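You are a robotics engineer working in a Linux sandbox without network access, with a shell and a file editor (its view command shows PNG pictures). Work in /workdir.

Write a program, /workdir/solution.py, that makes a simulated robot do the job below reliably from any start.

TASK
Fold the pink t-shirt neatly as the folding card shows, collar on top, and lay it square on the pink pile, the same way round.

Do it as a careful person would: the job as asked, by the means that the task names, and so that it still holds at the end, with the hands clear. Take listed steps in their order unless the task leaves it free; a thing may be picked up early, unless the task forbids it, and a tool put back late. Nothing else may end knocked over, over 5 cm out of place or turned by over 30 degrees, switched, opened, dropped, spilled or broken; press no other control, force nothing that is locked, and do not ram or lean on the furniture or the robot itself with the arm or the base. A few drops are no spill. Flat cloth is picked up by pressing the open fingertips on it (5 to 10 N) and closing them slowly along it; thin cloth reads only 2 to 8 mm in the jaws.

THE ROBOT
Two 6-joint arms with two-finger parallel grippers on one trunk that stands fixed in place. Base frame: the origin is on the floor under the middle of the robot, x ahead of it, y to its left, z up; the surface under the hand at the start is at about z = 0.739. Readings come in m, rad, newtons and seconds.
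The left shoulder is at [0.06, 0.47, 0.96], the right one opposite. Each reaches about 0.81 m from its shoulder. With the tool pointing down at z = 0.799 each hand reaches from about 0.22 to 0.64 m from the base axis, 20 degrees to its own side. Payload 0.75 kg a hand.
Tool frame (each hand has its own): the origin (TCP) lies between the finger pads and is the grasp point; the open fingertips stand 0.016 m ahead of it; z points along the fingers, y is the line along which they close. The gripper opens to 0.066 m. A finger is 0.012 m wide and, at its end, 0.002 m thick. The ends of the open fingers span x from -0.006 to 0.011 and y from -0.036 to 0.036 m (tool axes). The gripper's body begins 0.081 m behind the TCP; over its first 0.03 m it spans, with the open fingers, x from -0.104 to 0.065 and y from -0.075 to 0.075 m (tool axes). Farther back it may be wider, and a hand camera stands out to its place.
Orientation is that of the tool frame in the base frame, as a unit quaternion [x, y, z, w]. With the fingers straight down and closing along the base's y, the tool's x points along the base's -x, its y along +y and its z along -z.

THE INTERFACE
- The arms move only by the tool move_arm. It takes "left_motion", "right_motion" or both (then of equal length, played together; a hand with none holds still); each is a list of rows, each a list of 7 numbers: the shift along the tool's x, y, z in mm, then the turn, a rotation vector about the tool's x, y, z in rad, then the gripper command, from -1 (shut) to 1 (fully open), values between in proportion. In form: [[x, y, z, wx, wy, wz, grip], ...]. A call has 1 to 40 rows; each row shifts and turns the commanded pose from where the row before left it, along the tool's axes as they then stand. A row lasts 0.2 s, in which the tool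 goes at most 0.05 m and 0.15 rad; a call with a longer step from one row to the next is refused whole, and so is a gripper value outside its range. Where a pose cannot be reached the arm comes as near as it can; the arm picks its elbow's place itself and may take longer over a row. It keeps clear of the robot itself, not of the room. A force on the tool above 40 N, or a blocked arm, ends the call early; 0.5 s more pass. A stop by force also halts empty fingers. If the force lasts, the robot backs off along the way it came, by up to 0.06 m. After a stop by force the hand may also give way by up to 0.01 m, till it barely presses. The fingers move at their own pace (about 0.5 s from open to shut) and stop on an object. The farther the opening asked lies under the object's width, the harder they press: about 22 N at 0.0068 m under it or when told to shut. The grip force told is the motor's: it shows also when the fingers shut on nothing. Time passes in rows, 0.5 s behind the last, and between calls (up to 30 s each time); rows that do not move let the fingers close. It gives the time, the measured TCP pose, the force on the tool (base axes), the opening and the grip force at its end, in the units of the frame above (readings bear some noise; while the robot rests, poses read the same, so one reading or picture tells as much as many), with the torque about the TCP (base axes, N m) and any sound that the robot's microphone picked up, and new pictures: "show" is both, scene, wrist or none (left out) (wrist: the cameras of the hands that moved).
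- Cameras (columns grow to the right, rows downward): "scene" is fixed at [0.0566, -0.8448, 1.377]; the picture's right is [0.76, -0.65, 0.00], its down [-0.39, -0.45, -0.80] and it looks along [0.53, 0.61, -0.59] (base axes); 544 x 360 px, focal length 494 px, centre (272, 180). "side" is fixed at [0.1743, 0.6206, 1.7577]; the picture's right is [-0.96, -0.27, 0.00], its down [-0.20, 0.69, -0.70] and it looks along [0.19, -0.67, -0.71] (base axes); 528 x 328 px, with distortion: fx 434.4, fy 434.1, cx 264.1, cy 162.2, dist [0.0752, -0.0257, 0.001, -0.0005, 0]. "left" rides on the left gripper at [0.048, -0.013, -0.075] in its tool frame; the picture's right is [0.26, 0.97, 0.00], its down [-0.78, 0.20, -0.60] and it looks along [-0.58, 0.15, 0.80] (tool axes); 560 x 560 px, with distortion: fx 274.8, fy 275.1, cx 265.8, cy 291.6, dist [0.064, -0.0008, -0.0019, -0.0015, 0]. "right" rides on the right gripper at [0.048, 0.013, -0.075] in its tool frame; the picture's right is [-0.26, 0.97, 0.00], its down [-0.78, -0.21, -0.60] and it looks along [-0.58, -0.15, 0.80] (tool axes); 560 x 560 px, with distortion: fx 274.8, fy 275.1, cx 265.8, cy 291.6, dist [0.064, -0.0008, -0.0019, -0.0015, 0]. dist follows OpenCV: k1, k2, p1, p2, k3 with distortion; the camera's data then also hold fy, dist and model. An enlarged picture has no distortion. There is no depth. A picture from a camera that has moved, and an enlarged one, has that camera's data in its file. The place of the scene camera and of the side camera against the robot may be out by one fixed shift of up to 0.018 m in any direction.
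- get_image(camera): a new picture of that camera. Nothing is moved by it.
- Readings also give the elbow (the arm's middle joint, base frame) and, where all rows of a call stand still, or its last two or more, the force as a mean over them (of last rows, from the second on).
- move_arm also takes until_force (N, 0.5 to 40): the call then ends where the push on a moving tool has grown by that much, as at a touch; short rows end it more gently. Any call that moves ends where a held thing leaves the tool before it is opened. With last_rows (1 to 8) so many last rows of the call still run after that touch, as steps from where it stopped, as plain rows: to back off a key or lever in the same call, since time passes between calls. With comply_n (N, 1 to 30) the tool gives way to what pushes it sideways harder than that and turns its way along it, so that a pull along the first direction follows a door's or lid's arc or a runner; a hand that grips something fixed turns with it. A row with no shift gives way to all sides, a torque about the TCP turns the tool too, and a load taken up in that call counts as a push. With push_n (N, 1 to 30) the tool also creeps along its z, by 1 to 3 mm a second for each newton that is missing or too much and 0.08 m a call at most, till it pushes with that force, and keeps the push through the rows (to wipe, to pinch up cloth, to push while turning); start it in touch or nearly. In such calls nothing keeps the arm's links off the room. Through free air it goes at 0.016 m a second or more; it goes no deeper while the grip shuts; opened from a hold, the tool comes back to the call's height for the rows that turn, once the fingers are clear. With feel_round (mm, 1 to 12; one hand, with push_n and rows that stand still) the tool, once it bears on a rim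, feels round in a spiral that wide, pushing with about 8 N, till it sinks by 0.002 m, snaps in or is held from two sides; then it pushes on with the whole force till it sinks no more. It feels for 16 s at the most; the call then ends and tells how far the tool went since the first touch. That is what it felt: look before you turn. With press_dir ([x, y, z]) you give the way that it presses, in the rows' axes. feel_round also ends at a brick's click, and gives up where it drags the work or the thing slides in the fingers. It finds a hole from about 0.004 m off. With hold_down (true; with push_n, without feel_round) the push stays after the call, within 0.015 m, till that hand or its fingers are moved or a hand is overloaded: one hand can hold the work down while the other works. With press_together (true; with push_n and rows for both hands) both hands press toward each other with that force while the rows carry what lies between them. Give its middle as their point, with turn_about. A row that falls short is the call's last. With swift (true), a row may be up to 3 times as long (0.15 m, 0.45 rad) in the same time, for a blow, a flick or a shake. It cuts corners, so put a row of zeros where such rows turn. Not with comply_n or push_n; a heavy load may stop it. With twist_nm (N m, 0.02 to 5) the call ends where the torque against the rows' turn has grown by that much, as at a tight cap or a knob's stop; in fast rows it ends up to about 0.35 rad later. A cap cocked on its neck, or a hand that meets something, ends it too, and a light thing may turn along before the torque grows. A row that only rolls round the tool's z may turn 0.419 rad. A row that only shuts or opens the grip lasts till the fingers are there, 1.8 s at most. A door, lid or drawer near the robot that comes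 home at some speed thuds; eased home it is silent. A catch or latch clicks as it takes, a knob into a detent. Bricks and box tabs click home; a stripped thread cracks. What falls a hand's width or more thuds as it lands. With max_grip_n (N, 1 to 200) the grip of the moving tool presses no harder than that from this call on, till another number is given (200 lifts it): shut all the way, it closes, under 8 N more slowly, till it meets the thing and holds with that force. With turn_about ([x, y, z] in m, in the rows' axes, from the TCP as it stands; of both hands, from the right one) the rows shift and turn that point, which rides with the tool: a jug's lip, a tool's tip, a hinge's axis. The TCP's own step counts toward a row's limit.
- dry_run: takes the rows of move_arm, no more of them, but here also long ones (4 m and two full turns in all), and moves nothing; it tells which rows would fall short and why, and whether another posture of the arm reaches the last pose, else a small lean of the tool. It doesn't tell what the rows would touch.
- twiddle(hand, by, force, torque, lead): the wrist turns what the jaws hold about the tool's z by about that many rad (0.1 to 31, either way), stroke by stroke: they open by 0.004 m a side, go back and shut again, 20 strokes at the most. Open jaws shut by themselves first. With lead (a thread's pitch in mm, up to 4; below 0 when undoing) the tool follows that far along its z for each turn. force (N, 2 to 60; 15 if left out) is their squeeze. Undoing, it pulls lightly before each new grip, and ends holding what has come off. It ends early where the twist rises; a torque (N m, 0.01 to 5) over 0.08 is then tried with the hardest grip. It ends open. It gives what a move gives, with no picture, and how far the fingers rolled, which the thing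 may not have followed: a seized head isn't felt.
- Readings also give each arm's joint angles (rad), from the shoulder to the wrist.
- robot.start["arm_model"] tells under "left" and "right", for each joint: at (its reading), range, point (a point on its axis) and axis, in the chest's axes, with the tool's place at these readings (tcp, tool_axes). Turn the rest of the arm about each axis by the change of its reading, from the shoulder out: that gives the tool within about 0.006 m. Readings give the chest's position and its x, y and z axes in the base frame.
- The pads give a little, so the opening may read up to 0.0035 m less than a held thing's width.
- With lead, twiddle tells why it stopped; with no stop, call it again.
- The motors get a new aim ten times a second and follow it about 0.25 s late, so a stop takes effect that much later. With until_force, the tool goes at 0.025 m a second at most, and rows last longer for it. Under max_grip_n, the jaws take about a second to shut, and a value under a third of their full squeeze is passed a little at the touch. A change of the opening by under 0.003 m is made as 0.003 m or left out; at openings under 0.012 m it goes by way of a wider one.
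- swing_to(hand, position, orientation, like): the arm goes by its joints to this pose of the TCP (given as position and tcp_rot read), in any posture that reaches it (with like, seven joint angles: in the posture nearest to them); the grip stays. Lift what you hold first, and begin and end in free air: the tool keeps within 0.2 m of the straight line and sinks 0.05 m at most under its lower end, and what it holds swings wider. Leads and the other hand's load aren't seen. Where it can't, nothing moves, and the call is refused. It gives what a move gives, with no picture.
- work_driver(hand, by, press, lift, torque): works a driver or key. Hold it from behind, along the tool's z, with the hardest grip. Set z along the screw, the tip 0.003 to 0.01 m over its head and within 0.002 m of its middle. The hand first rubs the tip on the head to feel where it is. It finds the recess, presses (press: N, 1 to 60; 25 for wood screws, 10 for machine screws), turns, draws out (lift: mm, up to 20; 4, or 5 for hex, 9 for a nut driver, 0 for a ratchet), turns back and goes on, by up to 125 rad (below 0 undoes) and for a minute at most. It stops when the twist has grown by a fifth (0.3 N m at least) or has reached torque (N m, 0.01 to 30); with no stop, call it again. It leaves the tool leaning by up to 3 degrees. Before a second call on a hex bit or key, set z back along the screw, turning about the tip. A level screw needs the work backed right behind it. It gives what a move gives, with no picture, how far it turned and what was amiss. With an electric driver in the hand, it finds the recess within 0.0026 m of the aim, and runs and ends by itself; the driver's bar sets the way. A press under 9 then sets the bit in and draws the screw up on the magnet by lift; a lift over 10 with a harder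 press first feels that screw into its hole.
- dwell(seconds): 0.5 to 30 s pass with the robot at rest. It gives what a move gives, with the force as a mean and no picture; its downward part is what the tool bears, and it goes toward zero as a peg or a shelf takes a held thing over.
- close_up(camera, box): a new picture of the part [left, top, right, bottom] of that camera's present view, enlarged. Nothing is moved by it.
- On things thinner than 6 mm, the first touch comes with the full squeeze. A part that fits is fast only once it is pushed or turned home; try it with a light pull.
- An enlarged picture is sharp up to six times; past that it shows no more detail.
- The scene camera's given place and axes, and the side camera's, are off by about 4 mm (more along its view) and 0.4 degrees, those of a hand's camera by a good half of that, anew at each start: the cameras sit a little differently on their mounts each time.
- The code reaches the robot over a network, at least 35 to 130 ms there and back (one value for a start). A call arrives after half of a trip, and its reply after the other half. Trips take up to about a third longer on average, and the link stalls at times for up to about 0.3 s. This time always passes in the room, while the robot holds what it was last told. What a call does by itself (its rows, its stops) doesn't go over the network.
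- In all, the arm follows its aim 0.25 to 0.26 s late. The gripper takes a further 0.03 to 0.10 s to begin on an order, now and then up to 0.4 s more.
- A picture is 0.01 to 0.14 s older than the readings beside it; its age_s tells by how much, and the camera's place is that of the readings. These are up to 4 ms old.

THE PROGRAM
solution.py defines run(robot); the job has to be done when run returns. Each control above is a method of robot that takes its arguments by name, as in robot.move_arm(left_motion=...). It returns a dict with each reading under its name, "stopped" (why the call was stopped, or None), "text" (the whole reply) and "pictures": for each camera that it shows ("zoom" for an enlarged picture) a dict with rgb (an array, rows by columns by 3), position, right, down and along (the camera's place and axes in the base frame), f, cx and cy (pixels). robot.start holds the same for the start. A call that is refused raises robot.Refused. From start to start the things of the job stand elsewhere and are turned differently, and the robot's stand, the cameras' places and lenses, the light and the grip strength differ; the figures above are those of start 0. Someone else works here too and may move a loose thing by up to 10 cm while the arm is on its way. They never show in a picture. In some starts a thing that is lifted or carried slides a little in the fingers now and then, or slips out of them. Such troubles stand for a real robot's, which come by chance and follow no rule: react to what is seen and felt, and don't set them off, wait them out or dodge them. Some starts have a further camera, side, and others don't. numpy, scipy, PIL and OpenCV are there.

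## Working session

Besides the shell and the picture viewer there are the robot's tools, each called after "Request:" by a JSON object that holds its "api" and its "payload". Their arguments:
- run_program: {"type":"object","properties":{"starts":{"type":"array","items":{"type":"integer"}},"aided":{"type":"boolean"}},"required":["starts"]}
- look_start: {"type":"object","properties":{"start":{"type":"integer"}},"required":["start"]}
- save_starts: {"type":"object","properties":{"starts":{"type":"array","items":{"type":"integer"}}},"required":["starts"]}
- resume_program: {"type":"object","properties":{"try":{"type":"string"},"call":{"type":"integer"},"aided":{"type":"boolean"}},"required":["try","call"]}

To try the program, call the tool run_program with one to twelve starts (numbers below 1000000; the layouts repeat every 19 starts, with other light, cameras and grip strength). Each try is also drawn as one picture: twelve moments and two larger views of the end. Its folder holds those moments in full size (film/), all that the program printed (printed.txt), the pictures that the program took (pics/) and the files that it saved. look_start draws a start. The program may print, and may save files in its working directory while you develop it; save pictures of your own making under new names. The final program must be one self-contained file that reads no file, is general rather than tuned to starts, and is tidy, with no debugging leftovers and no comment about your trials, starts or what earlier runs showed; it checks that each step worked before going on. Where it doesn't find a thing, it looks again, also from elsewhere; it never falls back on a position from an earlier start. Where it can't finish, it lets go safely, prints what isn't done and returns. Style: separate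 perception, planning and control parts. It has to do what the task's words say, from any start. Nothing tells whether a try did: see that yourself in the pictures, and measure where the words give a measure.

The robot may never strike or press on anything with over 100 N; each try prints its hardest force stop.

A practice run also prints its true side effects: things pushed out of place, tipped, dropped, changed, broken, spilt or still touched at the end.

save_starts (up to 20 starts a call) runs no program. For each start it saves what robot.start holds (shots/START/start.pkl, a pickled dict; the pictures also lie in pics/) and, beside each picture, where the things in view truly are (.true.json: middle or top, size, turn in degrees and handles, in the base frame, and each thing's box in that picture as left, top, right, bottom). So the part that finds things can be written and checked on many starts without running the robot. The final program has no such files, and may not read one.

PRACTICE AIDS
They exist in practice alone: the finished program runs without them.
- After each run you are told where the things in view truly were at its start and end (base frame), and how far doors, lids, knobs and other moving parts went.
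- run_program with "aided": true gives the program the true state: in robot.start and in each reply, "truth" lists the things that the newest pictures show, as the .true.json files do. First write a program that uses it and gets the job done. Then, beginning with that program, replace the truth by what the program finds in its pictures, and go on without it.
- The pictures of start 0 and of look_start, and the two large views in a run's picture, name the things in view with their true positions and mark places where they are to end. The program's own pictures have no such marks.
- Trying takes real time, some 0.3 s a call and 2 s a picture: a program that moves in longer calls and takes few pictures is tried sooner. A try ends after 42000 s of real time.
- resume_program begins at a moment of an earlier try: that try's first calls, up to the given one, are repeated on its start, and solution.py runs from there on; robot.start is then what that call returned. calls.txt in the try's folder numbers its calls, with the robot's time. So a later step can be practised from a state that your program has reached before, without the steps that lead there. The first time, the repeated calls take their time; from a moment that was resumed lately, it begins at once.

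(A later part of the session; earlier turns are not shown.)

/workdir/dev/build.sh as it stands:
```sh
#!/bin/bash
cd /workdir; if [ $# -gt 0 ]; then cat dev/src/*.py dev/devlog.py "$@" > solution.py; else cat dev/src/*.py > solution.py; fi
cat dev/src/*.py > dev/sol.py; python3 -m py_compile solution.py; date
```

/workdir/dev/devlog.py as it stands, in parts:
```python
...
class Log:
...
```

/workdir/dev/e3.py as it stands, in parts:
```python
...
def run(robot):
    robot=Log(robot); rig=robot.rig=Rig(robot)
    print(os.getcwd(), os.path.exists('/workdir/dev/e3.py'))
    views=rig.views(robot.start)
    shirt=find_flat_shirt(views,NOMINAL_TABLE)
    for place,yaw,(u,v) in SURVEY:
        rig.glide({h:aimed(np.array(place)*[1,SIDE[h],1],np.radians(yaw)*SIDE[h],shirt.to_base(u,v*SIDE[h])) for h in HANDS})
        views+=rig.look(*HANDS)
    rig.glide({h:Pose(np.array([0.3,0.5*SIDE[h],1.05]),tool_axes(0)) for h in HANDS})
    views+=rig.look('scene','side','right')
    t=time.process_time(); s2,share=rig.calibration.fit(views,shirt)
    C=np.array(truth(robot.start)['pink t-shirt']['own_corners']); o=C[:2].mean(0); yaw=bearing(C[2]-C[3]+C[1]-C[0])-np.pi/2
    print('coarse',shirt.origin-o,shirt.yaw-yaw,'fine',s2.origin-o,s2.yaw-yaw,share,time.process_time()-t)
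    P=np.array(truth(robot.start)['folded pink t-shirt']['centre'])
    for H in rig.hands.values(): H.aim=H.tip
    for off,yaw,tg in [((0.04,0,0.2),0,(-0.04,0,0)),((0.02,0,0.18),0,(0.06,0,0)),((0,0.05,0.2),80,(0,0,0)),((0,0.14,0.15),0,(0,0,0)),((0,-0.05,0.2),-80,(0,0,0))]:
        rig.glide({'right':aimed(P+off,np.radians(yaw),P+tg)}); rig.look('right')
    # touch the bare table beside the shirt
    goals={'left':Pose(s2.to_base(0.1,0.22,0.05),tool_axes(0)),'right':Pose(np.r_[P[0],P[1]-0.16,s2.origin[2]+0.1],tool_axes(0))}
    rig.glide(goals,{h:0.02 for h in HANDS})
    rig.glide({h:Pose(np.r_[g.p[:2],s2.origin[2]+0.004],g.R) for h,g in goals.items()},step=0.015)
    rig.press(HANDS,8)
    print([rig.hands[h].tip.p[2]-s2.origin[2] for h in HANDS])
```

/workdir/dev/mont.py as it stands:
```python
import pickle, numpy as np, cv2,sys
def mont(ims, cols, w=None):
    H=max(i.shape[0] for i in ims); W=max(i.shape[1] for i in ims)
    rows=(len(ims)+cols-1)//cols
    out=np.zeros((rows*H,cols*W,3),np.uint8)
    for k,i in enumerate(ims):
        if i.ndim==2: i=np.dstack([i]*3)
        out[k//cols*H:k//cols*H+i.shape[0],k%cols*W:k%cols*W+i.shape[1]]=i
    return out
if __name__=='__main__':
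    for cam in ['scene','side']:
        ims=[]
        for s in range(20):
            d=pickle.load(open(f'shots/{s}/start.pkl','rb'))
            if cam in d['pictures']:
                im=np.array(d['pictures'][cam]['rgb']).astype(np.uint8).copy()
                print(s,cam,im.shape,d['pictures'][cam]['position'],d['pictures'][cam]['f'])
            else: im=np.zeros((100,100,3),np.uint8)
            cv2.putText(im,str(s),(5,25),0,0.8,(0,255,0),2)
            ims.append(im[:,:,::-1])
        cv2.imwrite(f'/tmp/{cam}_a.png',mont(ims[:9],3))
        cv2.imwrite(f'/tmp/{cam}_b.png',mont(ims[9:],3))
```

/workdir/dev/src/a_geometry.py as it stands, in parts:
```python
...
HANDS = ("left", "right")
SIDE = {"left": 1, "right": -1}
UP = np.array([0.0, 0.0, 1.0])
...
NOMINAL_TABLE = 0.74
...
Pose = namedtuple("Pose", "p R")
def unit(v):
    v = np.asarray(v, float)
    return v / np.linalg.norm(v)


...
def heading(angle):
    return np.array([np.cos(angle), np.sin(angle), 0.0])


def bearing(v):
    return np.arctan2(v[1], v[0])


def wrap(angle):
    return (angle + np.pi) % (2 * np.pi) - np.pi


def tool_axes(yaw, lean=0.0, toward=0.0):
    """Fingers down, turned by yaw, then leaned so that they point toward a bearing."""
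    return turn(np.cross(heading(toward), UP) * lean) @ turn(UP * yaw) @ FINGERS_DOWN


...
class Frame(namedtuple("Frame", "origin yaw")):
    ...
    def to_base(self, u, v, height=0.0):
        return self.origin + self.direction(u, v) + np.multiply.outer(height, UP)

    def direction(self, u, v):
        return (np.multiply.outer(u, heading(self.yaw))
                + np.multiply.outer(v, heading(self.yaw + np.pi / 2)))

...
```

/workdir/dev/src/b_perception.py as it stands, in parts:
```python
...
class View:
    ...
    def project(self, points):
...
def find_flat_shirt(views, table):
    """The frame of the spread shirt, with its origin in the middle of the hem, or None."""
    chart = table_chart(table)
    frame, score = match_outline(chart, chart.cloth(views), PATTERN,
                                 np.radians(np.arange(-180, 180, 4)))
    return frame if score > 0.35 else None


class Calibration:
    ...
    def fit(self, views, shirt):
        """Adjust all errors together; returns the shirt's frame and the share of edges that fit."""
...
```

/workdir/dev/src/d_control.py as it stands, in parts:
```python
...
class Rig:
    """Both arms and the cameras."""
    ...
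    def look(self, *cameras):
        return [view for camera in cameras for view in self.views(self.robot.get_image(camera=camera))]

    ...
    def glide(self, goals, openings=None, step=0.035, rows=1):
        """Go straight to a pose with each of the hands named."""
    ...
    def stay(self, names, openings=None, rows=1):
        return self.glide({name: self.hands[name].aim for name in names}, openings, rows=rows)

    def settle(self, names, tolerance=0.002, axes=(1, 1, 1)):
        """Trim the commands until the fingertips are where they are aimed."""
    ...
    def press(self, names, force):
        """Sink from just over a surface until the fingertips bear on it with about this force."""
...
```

View /tmp/m.png

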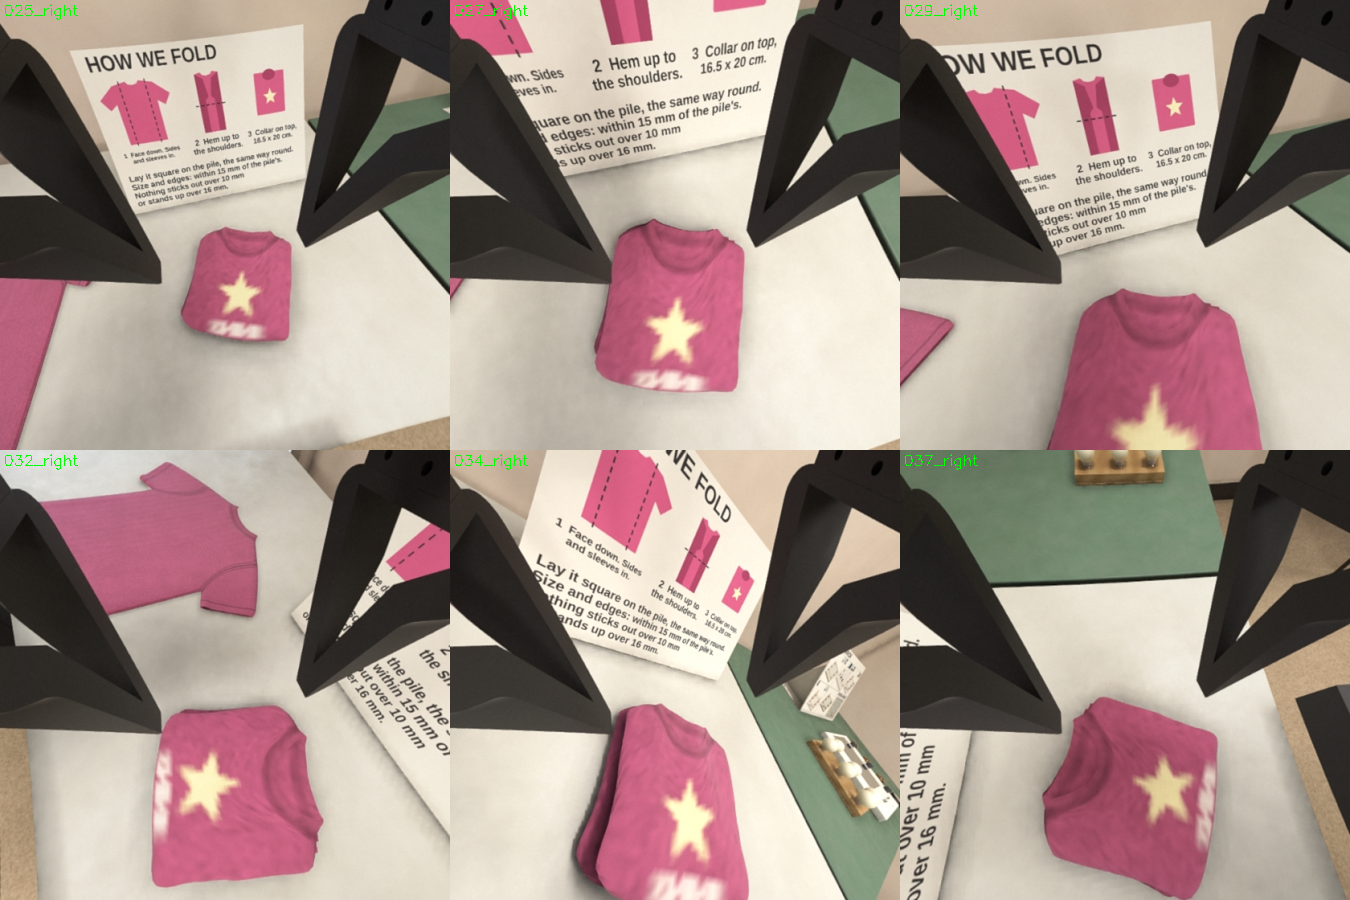

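```bash
cd /workdir; cat >> dev/devlog.py <<'E'
START=int(re.findall(r'start(\d+)',os.getcwd())[0])
def snap(rig,tag,cam,box=None):
    r=rig.robot.close_up(camera=cam,box=[int(x) for x in box]) if box is not None else rig.robot.get_image(camera=cam)
    im=np.asarray(list(r['pictures'].values())[0]['rgb'],np.uint8)
    if cam in HANDS: im=im[::-1,::-1]
    cv2.imwrite(f's_{tag}.png',im[...,::-1])
def snap_at(rig,tag,cam,p,size):
    if cam not in rig.robot.cams: return
    v=rig.robot.cams[cam]; c=v.project(np.array(p)); r=size*v.matrix[0,0]/np.linalg.norm(p-v.pose.p); H,W=v.rgb.shape[:2]
    box=[max(0,c[0]-1.3*r),max(0,c[1]-r),min(W,c[0]+1.3*r),min(H,c[1]+r)]
    if box[2]-box[0]>20 and box[3]-box[1]>20: snap(rig,tag,cam,box)
TIPBOX=[130,60,410,340]
E
cat > dev/surv.py <<'E'
SURVEY = [((0.30, 0.16, 1.05), -20, (0.22, 0.00)), ((0.42, 0.20, 1.02), 25, (0.25, 0.05)),
          ((0.30, 0.26, 0.95), -60, (0.20, 0.05)), ((0.27, 0.14, 0.93), -10, (0.10, 0.05)),
          ((0.44, 0.24, 0.92), -85, (0.28, 0.10)), ((0.40, 0.14, 0.93), -20, (0.33, 0.03))]
def aimed(place, yaw, target):
    sight = unit(target - place)
    return Pose(np.array(place, float), tool_axes(yaw, min(np.arccos(-sight[2]), 0.8), bearing(sight)))
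def begin(robot):
    robot=Log(robot); rig=robot.rig=Rig(robot)
    views=rig.views(robot.start)
    robot.cams={v.camera:v for v in views}
    shirt=find_flat_shirt(views,NOMINAL_TABLE)
    for place,yaw,(u,v) in SURVEY:
        rig.glide({h:aimed(np.array(place)*[1,SIDE[h],1],np.radians(yaw)*SIDE[h],shirt.to_base(u,v*SIDE[h])) for h in HANDS})
        views+=rig.look(*HANDS)
    shirt,share=rig.calibration.fit(views,shirt)
    for H in rig.hands.values(): H.aim=H.tip
    return rig,shirt
E
cat > dev/e4.py <<'E'
# tilt, opening, slide, close travel, hem direction (0 side, 45 diagonal), force
VAR=[(0,.025,0,1,0,8),(0,.035,0,1,0,8),(0,.025,0,.5,0,8),(0,.035,0,1,45,8),(0,.045,0,1,45,8),(8,.030,0,1,0,8),
     (20,.025,.015,.5,0,7),(30,.02,.02,.3,0,7),(42,.02,.025,0,0,7),(30,.02,.025,.3,45,7),(-8,.03,0,1,0,8),(0,.030,0,1,90,8)]
def run(robot):
    rig,shirt=begin(robot)
    tilt,op,slide,trav,hd,force=VAR[(START-9)//19]; tilt=np.radians(tilt)
    E={'left':shirt.to_base(*{0:(0.014,0.1505),45:(0,0.1505),90:(0,0.136)}[hd]),'right':shirt.to_base(0.287,-0.230)}
    N={'left':heading(shirt.yaw+np.radians(90+hd)),'right':unit(shirt.direction(-0.45,-0.89))}
    R={h:tool_axes(wrap(bearing(N[h])-SIDE[h]*np.pi/2),tilt,bearing(-N[h])) for h in HANDS}
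    def pose(h,out,o,z):
        """outer fingertip `out` beyond the edge"""
        y=-N[h]*np.cos(tilt)+UP*np.sin(tilt)
        return Pose(E[h]+N[h]*out+y*o/2+UP*z,R[h])
    b=0.005
    rig.glide({h:pose(h,b,op,0.08) for h in HANDS},{h:op for h in HANDS})
    rig.glide({h:pose(h,b,op,0.016) for h in HANDS},step=0.02)
    rig.settle(HANDS,0.0015,(1,1,0))
    rig.glide({h:pose(h,b,op,0.001+max(0,-np.sin(tilt)*op)) for h in HANDS},step=0.008)
    rig.press(HANDS,force)
    z={h:rig.hands[h].aim.p[2]-pose(h,b,op,0).p[2] for h in HANDS}
    if tilt<0: z={h:z[h]+np.sin(tilt)*op for h in HANDS}
    for h in HANDS: snap(rig,h[0]+'0',h,TIPBOX)
    if slide:
        rig.glide({h:pose(h,b-slide,op,z[h]) for h in HANDS},step=0.005)
    rig.glide({h:pose(h,b-slide-trav*(op-.004),0,z[h]) for h in HANDS},{h:0 for h in HANDS},rows=8)
    for h in HANDS: snap(rig,h[0]+'1',h,TIPBOX)
    e=b-slide-trav*(op-.004)
    rig.glide({h:pose(h,e-0.01,0,0.04) for h in HANDS},step=0.01)
    print(VAR[(START-9)//19],[rig.hands[h].read_opening for h in HANDS])
    for h in HANDS: snap(rig,h[0]+'2',h,TIPBOX)
    rig.glide({h:pose(h,e-0.005,0,0.015) for h in HANDS},step=0.01)
    rig.stay(HANDS,{h:0.03 for h in HANDS},rows=2)
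    rig.glide({h:pose(h,e,0,0.06) for h in HANDS},{h:.06 for h in HANDS},step=0.02)
    for h in HANDS: snap(rig,h[0]+'3',h,[130,20,410,300])
E
cat > dev/mm.py <<'E'
import sys,cv2,glob,re,numpy as np
sys.path.insert(0,'/workdir/dev')
from mont import mont
# usage: mm.py runprefix cols size tag...
runs=sorted([r for p in sys.argv[1].split(',') for r in glob.glob(f'/workdir/runs/{p}'+('' if 'start' in p else '*'))],key=lambda r:(r.split('/')[-1][:3],int(re.findall(r'start(\d+)',r)[0]))); cols=int(sys.argv[2]); S=int(sys.argv[3])
ims=[]
for run in runs:
    for n in sys.argv[4:]:
        im=cv2.imread(f'{run}/s_{n}.png')
        if im is None: im=np.zeros((S//2,S,3),np.uint8)
        k=S/max(im.shape[:2])
        im=cv2.resize(im,None,fx=k,fy=k,interpolation=cv2.INTER_AREA if k<1 else cv2.INTER_CUBIC)
        cv2.putText(im,re.findall(r'start(\d+)',run)[0]+' '+n,(3,13),0,0.45,(0,255,0),1); ims.append(im)
cv2.imwrite('/tmp/m.png',mont(ims,cols))
E
dev/build.sh dev/surv.py dev/e4.py
```

```text
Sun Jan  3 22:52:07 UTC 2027
```

Request:
{"api": "run_program", "payload": {"starts": [9,28,47,66,85,104,123,142,161,180,199,218], "aided": true}}

```text
start 9: the program ran to its end; ended at 43 s after 44 calls; force stops 0; side effects: none; picture: runs/005_start9/film.png
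truly, at the start (base frame, m): pink t-shirt middle [0.426, -0.003, 0.738], its own corners (two of the hem, then the upper outer ends) [[0.238, -0.174, 0.738], [0.206, 0.125, 0.739], [0.502, 0.237, 0.739], [0.551, -0.221, 0.739]], the middle of its top edge [0.605, 0.016, 0.738], 100% lying open; folded pink t-shirt middle [0.409, -0.4, 0.767], turned -87.0 degrees; folded pink t-shirt middle [0.414, -0.395, 0.746], turned -89.0 degrees; folding card middle [0.701, -0.404, 0.869], turned -87.0 degrees
truly, at the end (base frame, m): pink t-shirt middle [0.426, -0.004, 0.738], its own corners (two of the hem, then the upper outer ends) [[0.237, -0.175, 0.738], [0.207, 0.125, 0.739], [0.503, 0.235, 0.738], [0.55, -0.219, 0.743]], the middle of its top edge [0.605, 0.014, 0.738], 100% lying open; folded pink t-shirt middle [0.414, -0.395, 0.746], turned -89.0 degrees; folded pink t-shirt middle [0.409, -0.4, 0.767], turned -87.0 degrees; folding card middle [0.701, -0.404, 0.869], turned -87.0 degrees
(0, 0.025, 0, 1, 0, 8) [0.0, 0.0016]

start 28: the program ran to its end; ended at 40 s after 44 calls; force stops 0; side effects: none; picture: runs/005_start28/film.png
truly, at the start (base frame, m): pink t-shirt middle [0.426, -0.003, 0.749], its own corners (two of the hem, then the upper outer ends) [[0.238, -0.174, 0.748], [0.206, 0.125, 0.749], [0.502, 0.237, 0.749], [0.551, -0.221, 0.749]], the middle of its top edge [0.605, 0.016, 0.748], 100% lying open
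truly, at the end (base frame, m): pink t-shirt middle [0.421, -0.002, 0.749], its own corners (two of the hem, then the upper outer ends) [[0.233, -0.171, 0.75], [0.205, 0.12, 0.749], [0.495, 0.237, 0.748], [0.536, -0.194, 0.762]], the middle of its top edge [0.599, 0.017, 0.748], 100% lying open; folded pink t-shirt middle [0.414, -0.395, 0.756], turned -89.0 degrees; folded pink t-shirt middle [0.409, -0.4, 0.777], turned -87.0 degrees; folding card middle [0.701, -0.404, 0.879], turned -87.0 degrees
(0, 0.035, 0, 1, 0, 8) [0.0031, 0.0036]

start 47: the program ran to its end; ended at 39 s after 44 calls; force stops 0; side effects: none; picture: runs/005_start47/film.png
truly, at the start (base frame, m): pink t-shirt middle [0.426, -0.003, 0.744], its own corners (two of the hem, then the upper outer ends) [[0.238, -0.174, 0.744], [0.206, 0.125, 0.744], [0.502, 0.237, 0.745], [0.551, -0.221, 0.745]], the middle of its top edge [0.605, 0.016, 0.743], 100% lying open; folded pink t-shirt middle [0.409, -0.4, 0.772], turned -87.0 degrees; folded pink t-shirt middle [0.414, -0.395, 0.752], turned -89.0 degrees
truly, at the end (base frame, m): pink t-shirt middle [0.429, -0.011, 0.744], its own corners (two of the hem, then the upper outer ends) [[0.24, -0.179, 0.743], [0.211, 0.12, 0.744], [0.509, 0.227, 0.744], [0.548, -0.223, 0.748]], the middle of its top edge [0.607, 0.005, 0.743], 100% lying open; folded pink t-shirt middle [0.414, -0.395, 0.752], turned -89.0 degrees; folded pink t-shirt middle [0.409, -0.4, 0.772], turned -87.0 degrees; folding card middle [0.701, -0.404, 0.874], turned -87.0 degrees
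(0, 0.025, 0, 0.5, 0, 8) [0.0, 0.0022]

start 66: the program ran to its end; ended at 41 s after 44 calls; force stops 0; side effects: none; picture: runs/005_start66/film.png
truly, at the start (base frame, m): pink t-shirt middle [0.426, -0.003, 0.734], its own corners (two of the hem, then the upper outer ends) [[0.238, -0.174, 0.734], [0.206, 0.125, 0.735], [0.502, 0.237, 0.735], [0.551, -0.221, 0.735]], the middle of its top edge [0.605, 0.016, 0.734], 100% lying open; folded pink t-shirt middle [0.409, -0.4, 0.763], turned -87.0 degrees; folded pink t-shirt middle [0.414, -0.395, 0.742], turned -89.0 degrees; folding card middle [0.701, -0.404, 0.865], turned -87.0 degrees
truly, at the end (base frame, m): pink t-shirt middle [0.426, -0.003, 0.734], its own corners (two of the hem, then the upper outer ends) [[0.238, -0.174, 0.734], [0.206, 0.125, 0.735], [0.502, 0.237, 0.735], [0.551, -0.221, 0.735]], the middle of its top edge [0.605, 0.016, 0.734], 100% lying open; folded pink t-shirt middle [0.409, -0.4, 0.763], turned -87.0 degrees; folded pink t-shirt middle [0.414, -0.395, 0.742], turned -89.0 degrees; folding card middle [0.701, -0.404, 0.865], turned -87.0 degrees
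(0, 0.035, 0, 1, 45, 8) [0.0, 0.0]

start 85: the program ran to its end; ended at 40 s after 44 calls; force stops 0; side effects: none; picture: runs/005_start85/film.png
truly, at the start (base frame, m): pink t-shirt middle [0.426, -0.003, 0.736], its own corners (two of the hem, then the upper outer ends) [[0.238, -0.174, 0.736], [0.206, 0.125, 0.736], [0.502, 0.237, 0.737], [0.551, -0.221, 0.737]], the middle of its top edge [0.605, 0.016, 0.735], 100% lying open; folded pink t-shirt middle [0.409, -0.4, 0.764], turned -87.0 degrees; folded pink t-shirt middle [0.414, -0.395, 0.744], turned -89.0 degrees
truly, at the end (base frame, m): pink t-shirt middle [0.426, -0.003, 0.736], its own corners (two of the hem, then the upper outer ends) [[0.238, -0.174, 0.736], [0.206, 0.125, 0.736], [0.502, 0.237, 0.736], [0.551, -0.221, 0.736]], the middle of its top edge [0.605, 0.016, 0.735], 100% lying open; folded pink t-shirt middle [0.414, -0.395, 0.744], turned -89.0 degrees; folded pink t-shirt middle [0.409, -0.4, 0.764], turned -87.0 degrees; folding card middle [0.701, -0.404, 0.866], turned -87.0 degrees
(0, 0.045, 0, 1, 45, 8) [0.0, 0.0]

start 104: the program ran to its end; ended at 47 s after 44 calls; force stops 0; side effects: none; picture: runs/005_start104/film.png
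truly, at the start (base frame, m): pink t-shirt middle [0.426, -0.003, 0.749], its own corners (two of the hem, then the upper outer ends) [[0.238, -0.174, 0.748], [0.206, 0.125, 0.749], [0.502, 0.237, 0.749], [0.551, -0.221, 0.749]], the middle of its top edge [0.605, 0.016, 0.748], 100% lying open
truly, at the end (base frame, m): pink t-shirt middle [0.423, -0.004, 0.749], its own corners (two of the hem, then the upper outer ends) [[0.236, -0.176, 0.748], [0.205, 0.116, 0.756], [0.497, 0.236, 0.749], [0.552, -0.208, 0.748]], the middle of its top edge [0.601, 0.016, 0.748], 100% lying open; folded pink t-shirt middle [0.414, -0.395, 0.756], turned -89.0 degrees; folded pink t-shirt middle [0.409, -0.4, 0.777], turned -87.0 degrees; folding card middle [0.701, -0.404, 0.879], turned -87.0 degrees
(8, 0.03, 0, 1, 0, 8) [0.0024, 0.0024]

start 123: the program ran to its end; ended at 41 s after 45 calls; force stops 0; side effects: none; picture: runs/005_start123/film.png
truly, at the start (base frame, m): pink t-shirt middle [0.426, -0.003, 0.739], its own corners (two of the hem, then the upper outer ends) [[0.238, -0.174, 0.739], [0.206, 0.125, 0.739], [0.502, 0.237, 0.74], [0.551, -0.221, 0.74]], the middle of its top edge [0.605, 0.016, 0.738], 100% lying open; folded pink t-shirt middle [0.409, -0.4, 0.767], turned -87.0 degrees; folded pink t-shirt middle [0.414, -0.395, 0.747], turned -89.0 degrees
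truly, at the end (base frame, m): pink t-shirt middle [0.426, -0.003, 0.739], its own corners (two of the hem, then the upper outer ends) [[0.238, -0.175, 0.739], [0.206, 0.125, 0.739], [0.502, 0.237, 0.739], [0.55, -0.215, 0.739]], the middle of its top edge [0.605, 0.016, 0.738], 100% lying open; folded pink t-shirt middle [0.414, -0.395, 0.747], turned -89.0 degrees; folded pink t-shirt middle [0.409, -0.4, 0.767], turned -87.0 degrees; folding card middle [0.701, -0.404, 0.869], turned -87.0 degrees
(20, 0.025, 0.015, 0.5, 0, 7) [0.0, 0.0022]

start 142: the program ran to its end; ended at 45 s after 45 calls; force stops 0; side effects: none; picture: runs/005_start142/film.png
truly, at the start (base frame, m): pink t-shirt middle [0.426, -0.003, 0.738], its own corners (two of the hem, then the upper outer ends) [[0.238, -0.174, 0.737], [0.206, 0.125, 0.738], [0.502, 0.237, 0.738], [0.551, -0.221, 0.738]], the middle of its top edge [0.605, 0.016, 0.737], 100% lying open; folded pink t-shirt middle [0.409, -0.4, 0.766], turned -87.0 degrees; folded pink t-shirt middle [0.414, -0.395, 0.745], turned -89.0 degrees
truly, at the end (base frame, m): pink t-shirt middle [0.426, -0.003, 0.738], its own corners (two of the hem, then the upper outer ends) [[0.238, -0.174, 0.737], [0.206, 0.125, 0.738], [0.502, 0.237, 0.738], [0.55, -0.213, 0.744]], the middle of its top edge [0.605, 0.016, 0.737], 100% lying open; folded pink t-shirt middle [0.414, -0.395, 0.745], turned -89.0 degrees; folded pink t-shirt middle [0.409, -0.4, 0.766], turned -87.0 degrees; folding card middle [0.701, -0.404, 0.868], turned -87.0 degrees
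(30, 0.02, 0.02, 0.3, 0, 7) [0.0, 0.002]

start 161: the program ran to its end; ended at 37 s after 45 calls; force stops 0; side effects: none; picture: runs/005_start161/film.png
truly, at the start (base frame, m): pink t-shirt middle [0.426, -0.003, 0.75], its own corners (two of the hem, then the upper outer ends) [[0.238, -0.174, 0.749], [0.206, 0.125, 0.75], [0.502, 0.237, 0.75], [0.551, -0.221, 0.75]], the middle of its top edge [0.605, 0.016, 0.749], 100% lying open; folded pink t-shirt middle [0.409, -0.4, 0.778], turned -87.0 degrees
truly, at the end (base frame, m): pink t-shirt middle [0.426, -0.003, 0.75], its own corners (two of the hem, then the upper outer ends) [[0.238, -0.174, 0.749], [0.206, 0.125, 0.75], [0.502, 0.237, 0.75], [0.551, -0.221, 0.75]], the middle of its top edge [0.605, 0.016, 0.749], 100% lying open; folded pink t-shirt middle [0.417, -0.393, 0.757], turned -90.0 degrees; folded pink t-shirt middle [0.412, -0.397, 0.778], turned -88.0 degrees; folding card middle [0.701, -0.404, 0.88], turned -87.0 degrees
(42, 0.02, 0.025, 0, 0, 7) [0.0, 0.0]

start 180: the program crashed; ended at 22 s after 20 calls; force stops 0; side effects: none; picture: runs/005_start180/film.png
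truly, at the start (base frame, m): pink t-shirt middle [0.426, -0.003, 0.737], its own corners (two of the hem, then the upper outer ends) [[0.238, -0.174, 0.736], [0.206, 0.125, 0.737], [0.502, 0.237, 0.737], [0.551, -0.221, 0.737]], the middle of its top edge [0.605, 0.016, 0.736], 100% lying open; folded pink t-shirt middle [0.409, -0.4, 0.765], turned -87.0 degrees; folded pink t-shirt middle [0.414, -0.395, 0.744], turned -89.0 degrees
truly, at the end (base frame, m): pink t-shirt middle [0.426, -0.003, 0.737], its own corners (two of the hem, then the upper outer ends) [[0.238, -0.174, 0.736], [0.206, 0.125, 0.737], [0.502, 0.237, 0.737], [0.551, -0.221, 0.737]], the middle of its top edge [0.605, 0.016, 0.736], 100% lying open; folded pink t-shirt middle [0.414, -0.395, 0.744], turned -89.0 degrees; folded pink t-shirt middle [0.409, -0.4, 0.765], turned -87.0 degrees; folding card middle [0.701, -0.404, 0.867], turned -87.0 degrees
Traceback (most recent call last):
  File "solution.py", line 586, in run
    rig.glide({h:pose(h,b,op,0.016) for h in HANDS},step=0.02)
    ~~~~~~~~~^^^^^^^^^^^^^^^^^^^^^^^^^^^^^^^^^^^^^^^^^^^^^^^^^
  File "solution.py", line 481, in glide
    return self.follow({name: [between(starts[name], goal, (i + 1) / rows) for i in range(rows)]
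           ~~~~~~~~~~~^^^^^^^^^^^^^^^^^^^^^^^^^^^^^^^^^^^^^^^^^^^^^^^^^^^^^^^^^^^^^^^^^^^^^^^^^^
  File "solution.py", line 462, in follow
    reply = self.robot.move_arm(**{
  File "solution.py", line 528, in call
    t=time.time(); r=getattr(s.r,name)(**kw); s.n+=1; s.last=r
                     ~~~~~~~~~~~~~~~~~^^^^^^
Refused: row 3 steps farther than a row can; nothing moved

start 199: the program ran to its end; ended at 42 s after 44 calls; force stops 0; side effects: none; picture: runs/005_start199/film.png
truly, at the start (base frame, m): pink t-shirt middle [0.426, -0.003, 0.739], its own corners (two of the hem, then the upper outer ends) [[0.238, -0.174, 0.738], [0.206, 0.125, 0.739], [0.502, 0.237, 0.739], [0.551, -0.221, 0.739]], the middle of its top edge [0.605, 0.016, 0.738], 100% lying open; folded pink t-shirt middle [0.409, -0.4, 0.767], turned -87.0 degrees; folded pink t-shirt middle [0.414, -0.395, 0.746], turned -89.0 degrees
truly, at the end (base frame, m): pink t-shirt middle [0.428, -0.009, 0.739], its own corners (two of the hem, then the upper outer ends) [[0.238, -0.178, 0.738], [0.211, 0.122, 0.739], [0.509, 0.228, 0.738], [0.547, -0.218, 0.744]], the middle of its top edge [0.606, 0.006, 0.738], 100% lying open; folded pink t-shirt middle [0.414, -0.395, 0.746], turned -89.0 degrees; folded pink t-shirt middle [0.409, -0.4, 0.767], turned -87.0 degrees; folding card middle [0.701, -0.404, 0.869], turned -87.0 degrees
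(-8, 0.03, 0, 1, 0, 8) [0.0, 0.0021]

start 218: the program ran to its end; ended at 42 s after 44 calls; force stops 0; side effects: none; picture: runs/005_start218/film.png
truly, at the start (base frame, m): pink t-shirt middle [0.426, -0.003, 0.733], its own corners (two of the hem, then the upper outer ends) [[0.238, -0.174, 0.733], [0.206, 0.125, 0.733], [0.502, 0.237, 0.734], [0.551, -0.221, 0.734]], the middle of its top edge [0.605, 0.016, 0.733], 100% lying open; folded pink t-shirt middle [0.409, -0.4, 0.761], turned -87.0 degrees; folded pink t-shirt middle [0.414, -0.395, 0.741], turned -89.0 degrees; folding card middle [0.701, -0.404, 0.864], turned -87.0 degrees
truly, at the end (base frame, m): pink t-shirt middle [0.426, -0.003, 0.733], its own corners (two of the hem, then the upper outer ends) [[0.238, -0.174, 0.733], [0.206, 0.125, 0.733], [0.502, 0.237, 0.734], [0.551, -0.221, 0.734]], the middle of its top edge [0.605, 0.016, 0.733], 100% lying open; folded pink t-shirt middle [0.414, -0.395, 0.741], turned -89.0 degrees; folded pink t-shirt middle [0.409, -0.4, 0.761], turned -87.0 degrees; folding card middle [0.701, -0.404, 0.864], turned -87.0 degrees
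(0, 0.03, 0, 1, 90, 8) [0.0, 0.0]
```

```bash
cd /workdir; for s in 9 66 161; do grep move runs/005_start$s/dev.txt | tail -n +7; done; python3 dev/mm.py 005 6 230 l0 l1 l2 r0 r1 r2; python3 -c "
import cv2; im=cv2.imread('/tmp/m.png'); h=im.shape[0]//2; cv2.imwrite('/tmp/m.png',im[:h]); cv2.imwrite('/tmp/m2.png',im[h:])"
```

```text
[19] move 2s t=22.2 | l [219 123 818] e[ 2.1  2.1 -0.5] F[-2  6  0] o24.8 | r [ 534 -212  818] e[ 0.5 -0.6 -0.5] F[-8 -5  0] o25.0 
[20] move 1s t=23.7 | l [218 123 754] e[ 0.4  2.2 -0.6] F[ 0 -1  3] o24.8 | r [ 533 -212  753] e[-0.7 -0.5 -1.2] F[1 1 3] o25.0 
[21] move 1s t=24.6 | l [219 121 753] e[ 1.5  0.  -1.2] F[-1  5  2] o24.8 
[22] move 1s t=25.4 | l [219 121 753] e[ 1.7 -0.4 -1.2] F[0 1 2] o24.8 
[23] move 10s t=26.5 | l [219 119 749] e[ 2.2 -2.4  9.8] F[1 0 3] o24.8 | r [ 534 -211  741] e[0.3 0.2 1.8] F[-1 -1  5] o24.9 
[24] move 18s t=27.3 | l [219 119 749] e[ 2.2 -2.4 11.4] F[1 1 2] o24.8 | r [ 534 -211  741] e[0.3 0.3 3.2] F[-5 -3  8] o24.8 
[25] move 19s t=28.2 | l [219 119 749] e[ 2.2 -2.4 13. ] F[0 0 3] o24.8 
[26] move 14s t=29.0 | l [219 119 749] e[ 2.2 -2.4 14.5] F[0 0 3] o24.8 
[27] move 16s t=29.9 | l [219 119 749] e[ 2.2 -2.4 16. ] F[1 0 2] o24.8 
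[28] move 16s t=30.7 | l [219 119 749] e[ 2.2 -2.4 17.8] F[0 0 2] o24.8 
[29] move 15s t=31.6 | l [219 119 749] e[ 2.2 -2.4 19.7] F[0 0 2] o24.8 
[30] move 15s t=32.4 | l [219 119 749] e[ 2.2 -2.4 21.4] F[0 0 2] o24.8 
[31] move 19s t=33.3 | l [219 119 749] e[ 2.2 -2.4 23. ] F[0 1 2] o24.8 
[34] move 62s t=36.4 | l [220 113 748] e[ 1.4  0.3 21.8] F[0 6 2] o0.0 | r [ 539 -204  741] e[ 2.8 -0.2  3.4] F[-8 -6  7] o1.6 
[37] move 35s t=38.5 | l [221 103 799] e[ 1.5  0.3 20.1] F[ 1  1 -4] o0.0 | r [ 538 -195  771] e[-2.2 -1.2 -7.8] F[ 0  0 -4] o1.6 
[40] move 16s t=40.1 | l [218 108 776] e[-0.5  0.4 22.3] F[ 0 -2  2] o0.0 | r [ 537 -196  754] e[-1.4  2.8  0.2] F[0 1 2] o1.6 
[41] move 14s t=41.4 | l [217 110 774] e[-1.4  2.2 20.6] F[ 2 -3  1] o30.0 | r [ 535 -198  750] e[-3.1  1.2 -3.4] F[1 1 0] o29.7 
[42] move 9s t=42.6 | l [215 117 817] e[-2.7  4.2 18.6] F[ 0 -2 -4] o60.0 | r [ 531 -203  792] e[-5.   0.8 -6.5] F[10  6 -3] o59.7 
[19] move 3s t=22.3 | l [212 119 815] e[ 2.4  2.  -0.7] F[-1  4  1] o35.6 | r [ 531 -209  816] e[-0.8  0.1 -0.1] F[-9 -4  0] o34.0 
[20] move 1s t=23.1 | l [212 118 803] e[ 2.5  1.  51.2] F[1 0 1] o35.6 | r [ 531 -209  799] e[-1.   0.4 46.8] F[0 1 2] o34.0 
[21] move 1s t=23.9 | l [212 118 803] e[ 2.6  0.8 50.8] F[ 1 -1  2] o35.6 
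[22] move 1s t=24.7 | l [212 118 803] e[ 2.6  0.8 50.8] F[ 1 -2  2] o35.6 
[23] move 1s t=25.6 | l [212 118 803] e[ 2.6  0.8 65.7] F[ 0 -1  2] o35.6 | r [ 529 -210  790] e[-2.7 -0.5 52.6] F[-6 -2  1] o34.0 
[24] move 1s t=26.4 | l [212 118 803] e[ 2.5  0.6 67.4] F[ 1 -1  3] o35.6 | r [ 529 -210  786] e[-3.4 -0.9 52.7] F[-4 -2  2] o34.0 
[25] move 1s t=27.1 | l [212 118 803] e[ 2.5  0.6 68.8] F[1 0 3] o35.6 | r [ 528 -211  781] e[-4.5 -1.3 51.3] F[-9 -3  2] o34.0 
[26] move 1s t=27.9 | l [212 118 803] e[ 2.5  0.6 70.4] F[ 1 -2  3] o35.6 | r [ 530 -210  780] e[-2.3 -0.7 53.7] F[-5 -2  2] o34.0 
[27] move 1s t=28.7 | l [212 118 801] e[ 2.7  0.8 70.7] F[1 0 2] o35.6 | r [ 529 -210  775] e[-3.  -0.9 52.3] F[-7 -4  2] o34.0 
[28] move 1s t=29.5 | l [212 118 801] e[ 2.8  0.8 72.4] F[1 0 2] o35.6 | r [ 530 -210  772] e[-1.9 -0.5 52.5] F[-9 -5  2] o34.0 
[29] move 1s t=30.3 | l [212 118 801] e[ 2.8  0.8 74.1] F[ 2 -1  3] o35.6 | r [ 534 -208  772] e[ 2.1  1.8 55.7] F[-1  0  1] o34.0 
[30] move 1s t=31.1 | l [212 118 801] e[ 2.8  0.8 75.7] F[ 1 -1  2] o35.6 | r [ 532 -209  766] e[-0.3  0.5 53.6] F[-8 -4  1] o34.0 
[31] move 1s t=31.9 | l [212 118 801] e[ 2.8  0.8 77.4] F[ 1 -1  2] o35.6 | r [ 533 -208  762] e[ 0.8  1.1 54.4] F[-8 -5  2] o34.0 
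[34] move 2s t=34.2 | l [220 111 799] e[ 0.2  2.1 75.3] F[-3  6  1] o0.0 | r [ 536 -197  762] e[-0.6  0.  54.1] F[-9 -6  2] o0.0 
[37] move 2s t=36.4 | l [228 104 850] e[ 0.3  1.6 73.6] F[-1  0 -3] o0.0 | r [ 540 -189  823] e[ 0.2 -1.4 47.2] F[ 1 -1 -3] o0.0 
[40] move 1s t=37.8 | l [225 110 827] e[ 0.5  4.5 76. ] F[ 0 -1  2] o0.0 | r [ 535 -191  801] e[-3.1  0.8 50.2] F[4 2 1] o0.0 
[41] move 1s t=39.4 | l [225 110 826] e[ 0.9  4.6 75.1] F[ 0 -1  3] o30.0 | r [ 535 -191  801] e[-3.3  0.6 50.1] F[0 1 0] o30.0 
[42] move 1s t=40.8 | l [220 116 867] e[ 0.1  7.4 70.8] F[ 0  0 -3] o60.1 | r [ 530 -196  838] e[-6.6  0.5 42.5] F[ 0  1 -4] o60.1 
[19] move 2s t=20.0 | l [216 126 835] e[-0.1  2.5 -0.6] F[ 0 -1  2] o19.7 | r [ 528 -217  835] e[-2.7  2.3 -0.6] F[-5 -2  1] o20.4 
[20] move 1s t=21.3 | l [216 123 772] e[-0.4 -0.1  0.2] F[-2  3  3] o19.7 | r [ 528 -217  772] e[-2.4  2.7  0.4] F[-6 -1  5] o20.4 
[21] move 2s t=22.1 | r [ 530 -217  771] e[-0.9  2.5 -0.9] F[-7 -2  4] o20.4 
[22] move 1s t=22.8 | r [ 530 -217  771] e[-0.6  2.5 -0.8] F[-5  0  4] o20.4 
[23] move 2s t=23.6 | l [216 122 768] e[ 0.1 -1.4 11.7] F[-2  3  4] o19.7 | r [ 532 -217  768] e[ 1.2  2.8 11.9] F[-8 -2  9] o20.4 
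[24] move 1s t=24.3 | l [216 122 768] e[ 0.2 -1.5 12.7] F[-1  2  3] o19.7 
[25] move 2s t=25.1 | l [216 122 768] e[ 0.2 -1.5 13.8] F[-2  2  5] o19.7 
[26] move 2s t=25.8 | l [216 122 768] e[ 0.2 -1.5 14.8] F[-1  4  4] o19.7 
[27] move 2s t=26.6 | l [216 122 768] e[ 0.2 -1.5 15.8] F[-1  2  2] o19.7 
[28] move 2s t=27.3 | l [216 122 768] e[ 0.2 -1.5 17.1] F[-1  2  4] o19.7 
[29] move 2s t=28.1 | l [216 122 768] e[ 0.2 -1.5 18.1] F[-2  2  3] o19.7 
[30] move 2s t=28.8 | l [216 122 768] e[ 0.2 -1.5 19.2] F[-2  2  4] o19.7 
[31] move 1s t=29.6 | l [216 122 768] e[ 0.2 -1.5 20.2] F[-2  2  4] o19.7 
[34] move 6s t=30.4 | l [216 122 768] e[-2.6 23.4 20.2] F[-2  3  4] o19.7 | r [ 536 -216  768] e[ -3.4 -20.1  11.7] F[-8 -4  9] o20.4 
[35] move 5s t=31.2 | l [217 121 768] e[-0.8 15.3 27. ] F[-2  1  4] o16.7 | r [ 536 -216  768] e[ -0.4 -12.9  18.3] F[-2 -2  8] o17.3 
[38] move 6s t=32.9 | l [221 107 819] e[ 2.4 11.4 30.4] F[ 1  1 -3] o0.0 | r [ 538 -204  801] e[ -2.6 -10.5  12.3] F[ 0  0 -4] o0.0 
[41] move 1s t=34.2 | l [219 113 795] e[ 0.9 12.3 31.1] F[ 1 -2  3] o0.0 | r [ 536 -207  779] e[-2.8 -8.6 15.4] F[0 0 2] o0.0 
[42] move 1s t=35.4 | l [219 113 794] e[ 0.8 12.7 30.6] F[-1 -1  3] o29.9 | r [ 535 -207  778] e[-3.9 -9.3 13.7] F[-2  0  2] o29.9 
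[43] move 1s t=36.6 | l [216 119 838] e[-2.4 13.2 29.1] F[ 1 -3 -4] o59.8 | r [ 532 -212  820] e[-4.8 -8.9 11.1] F[ 7  2 -4] o60.5 [ WARN:0@0.312] global loadsave.cpp:275 findDecoder imread_('/workdir/runs/005_start180/s_l0.png'): can't open/read file: check file path/integrity
[ WARN:0@0.312] global loadsave.cpp:275 findDecoder imread_('/workdir/runs/005_start180/s_l1.png'): can't open/read file: check file path/integrity
[ WARN:0@0.312] global loadsave.cpp:275 findDecoder imread_('/workdir/runs/005_start180/s_l2.png'): can't open/read file: check file path/integrity
[ WARN:0@0.312] global loadsave.cpp:275 findDecoder imread_('/workdir/runs/005_start180/s_r0.png'): can't open/read file: check file path/integrity
[ WARN:0@0.312] global loadsave.cpp:275 findDecoder imread_('/workdir/runs/005_start180/s_r1.png'): can't open/read file: check file path/integrity
[ WARN:0@0.312] global loadsave.cpp:275 findDecoder imread_('/workdir/runs/005_start180/s_r2.png'): can't open/read file: check file path/integrity
```

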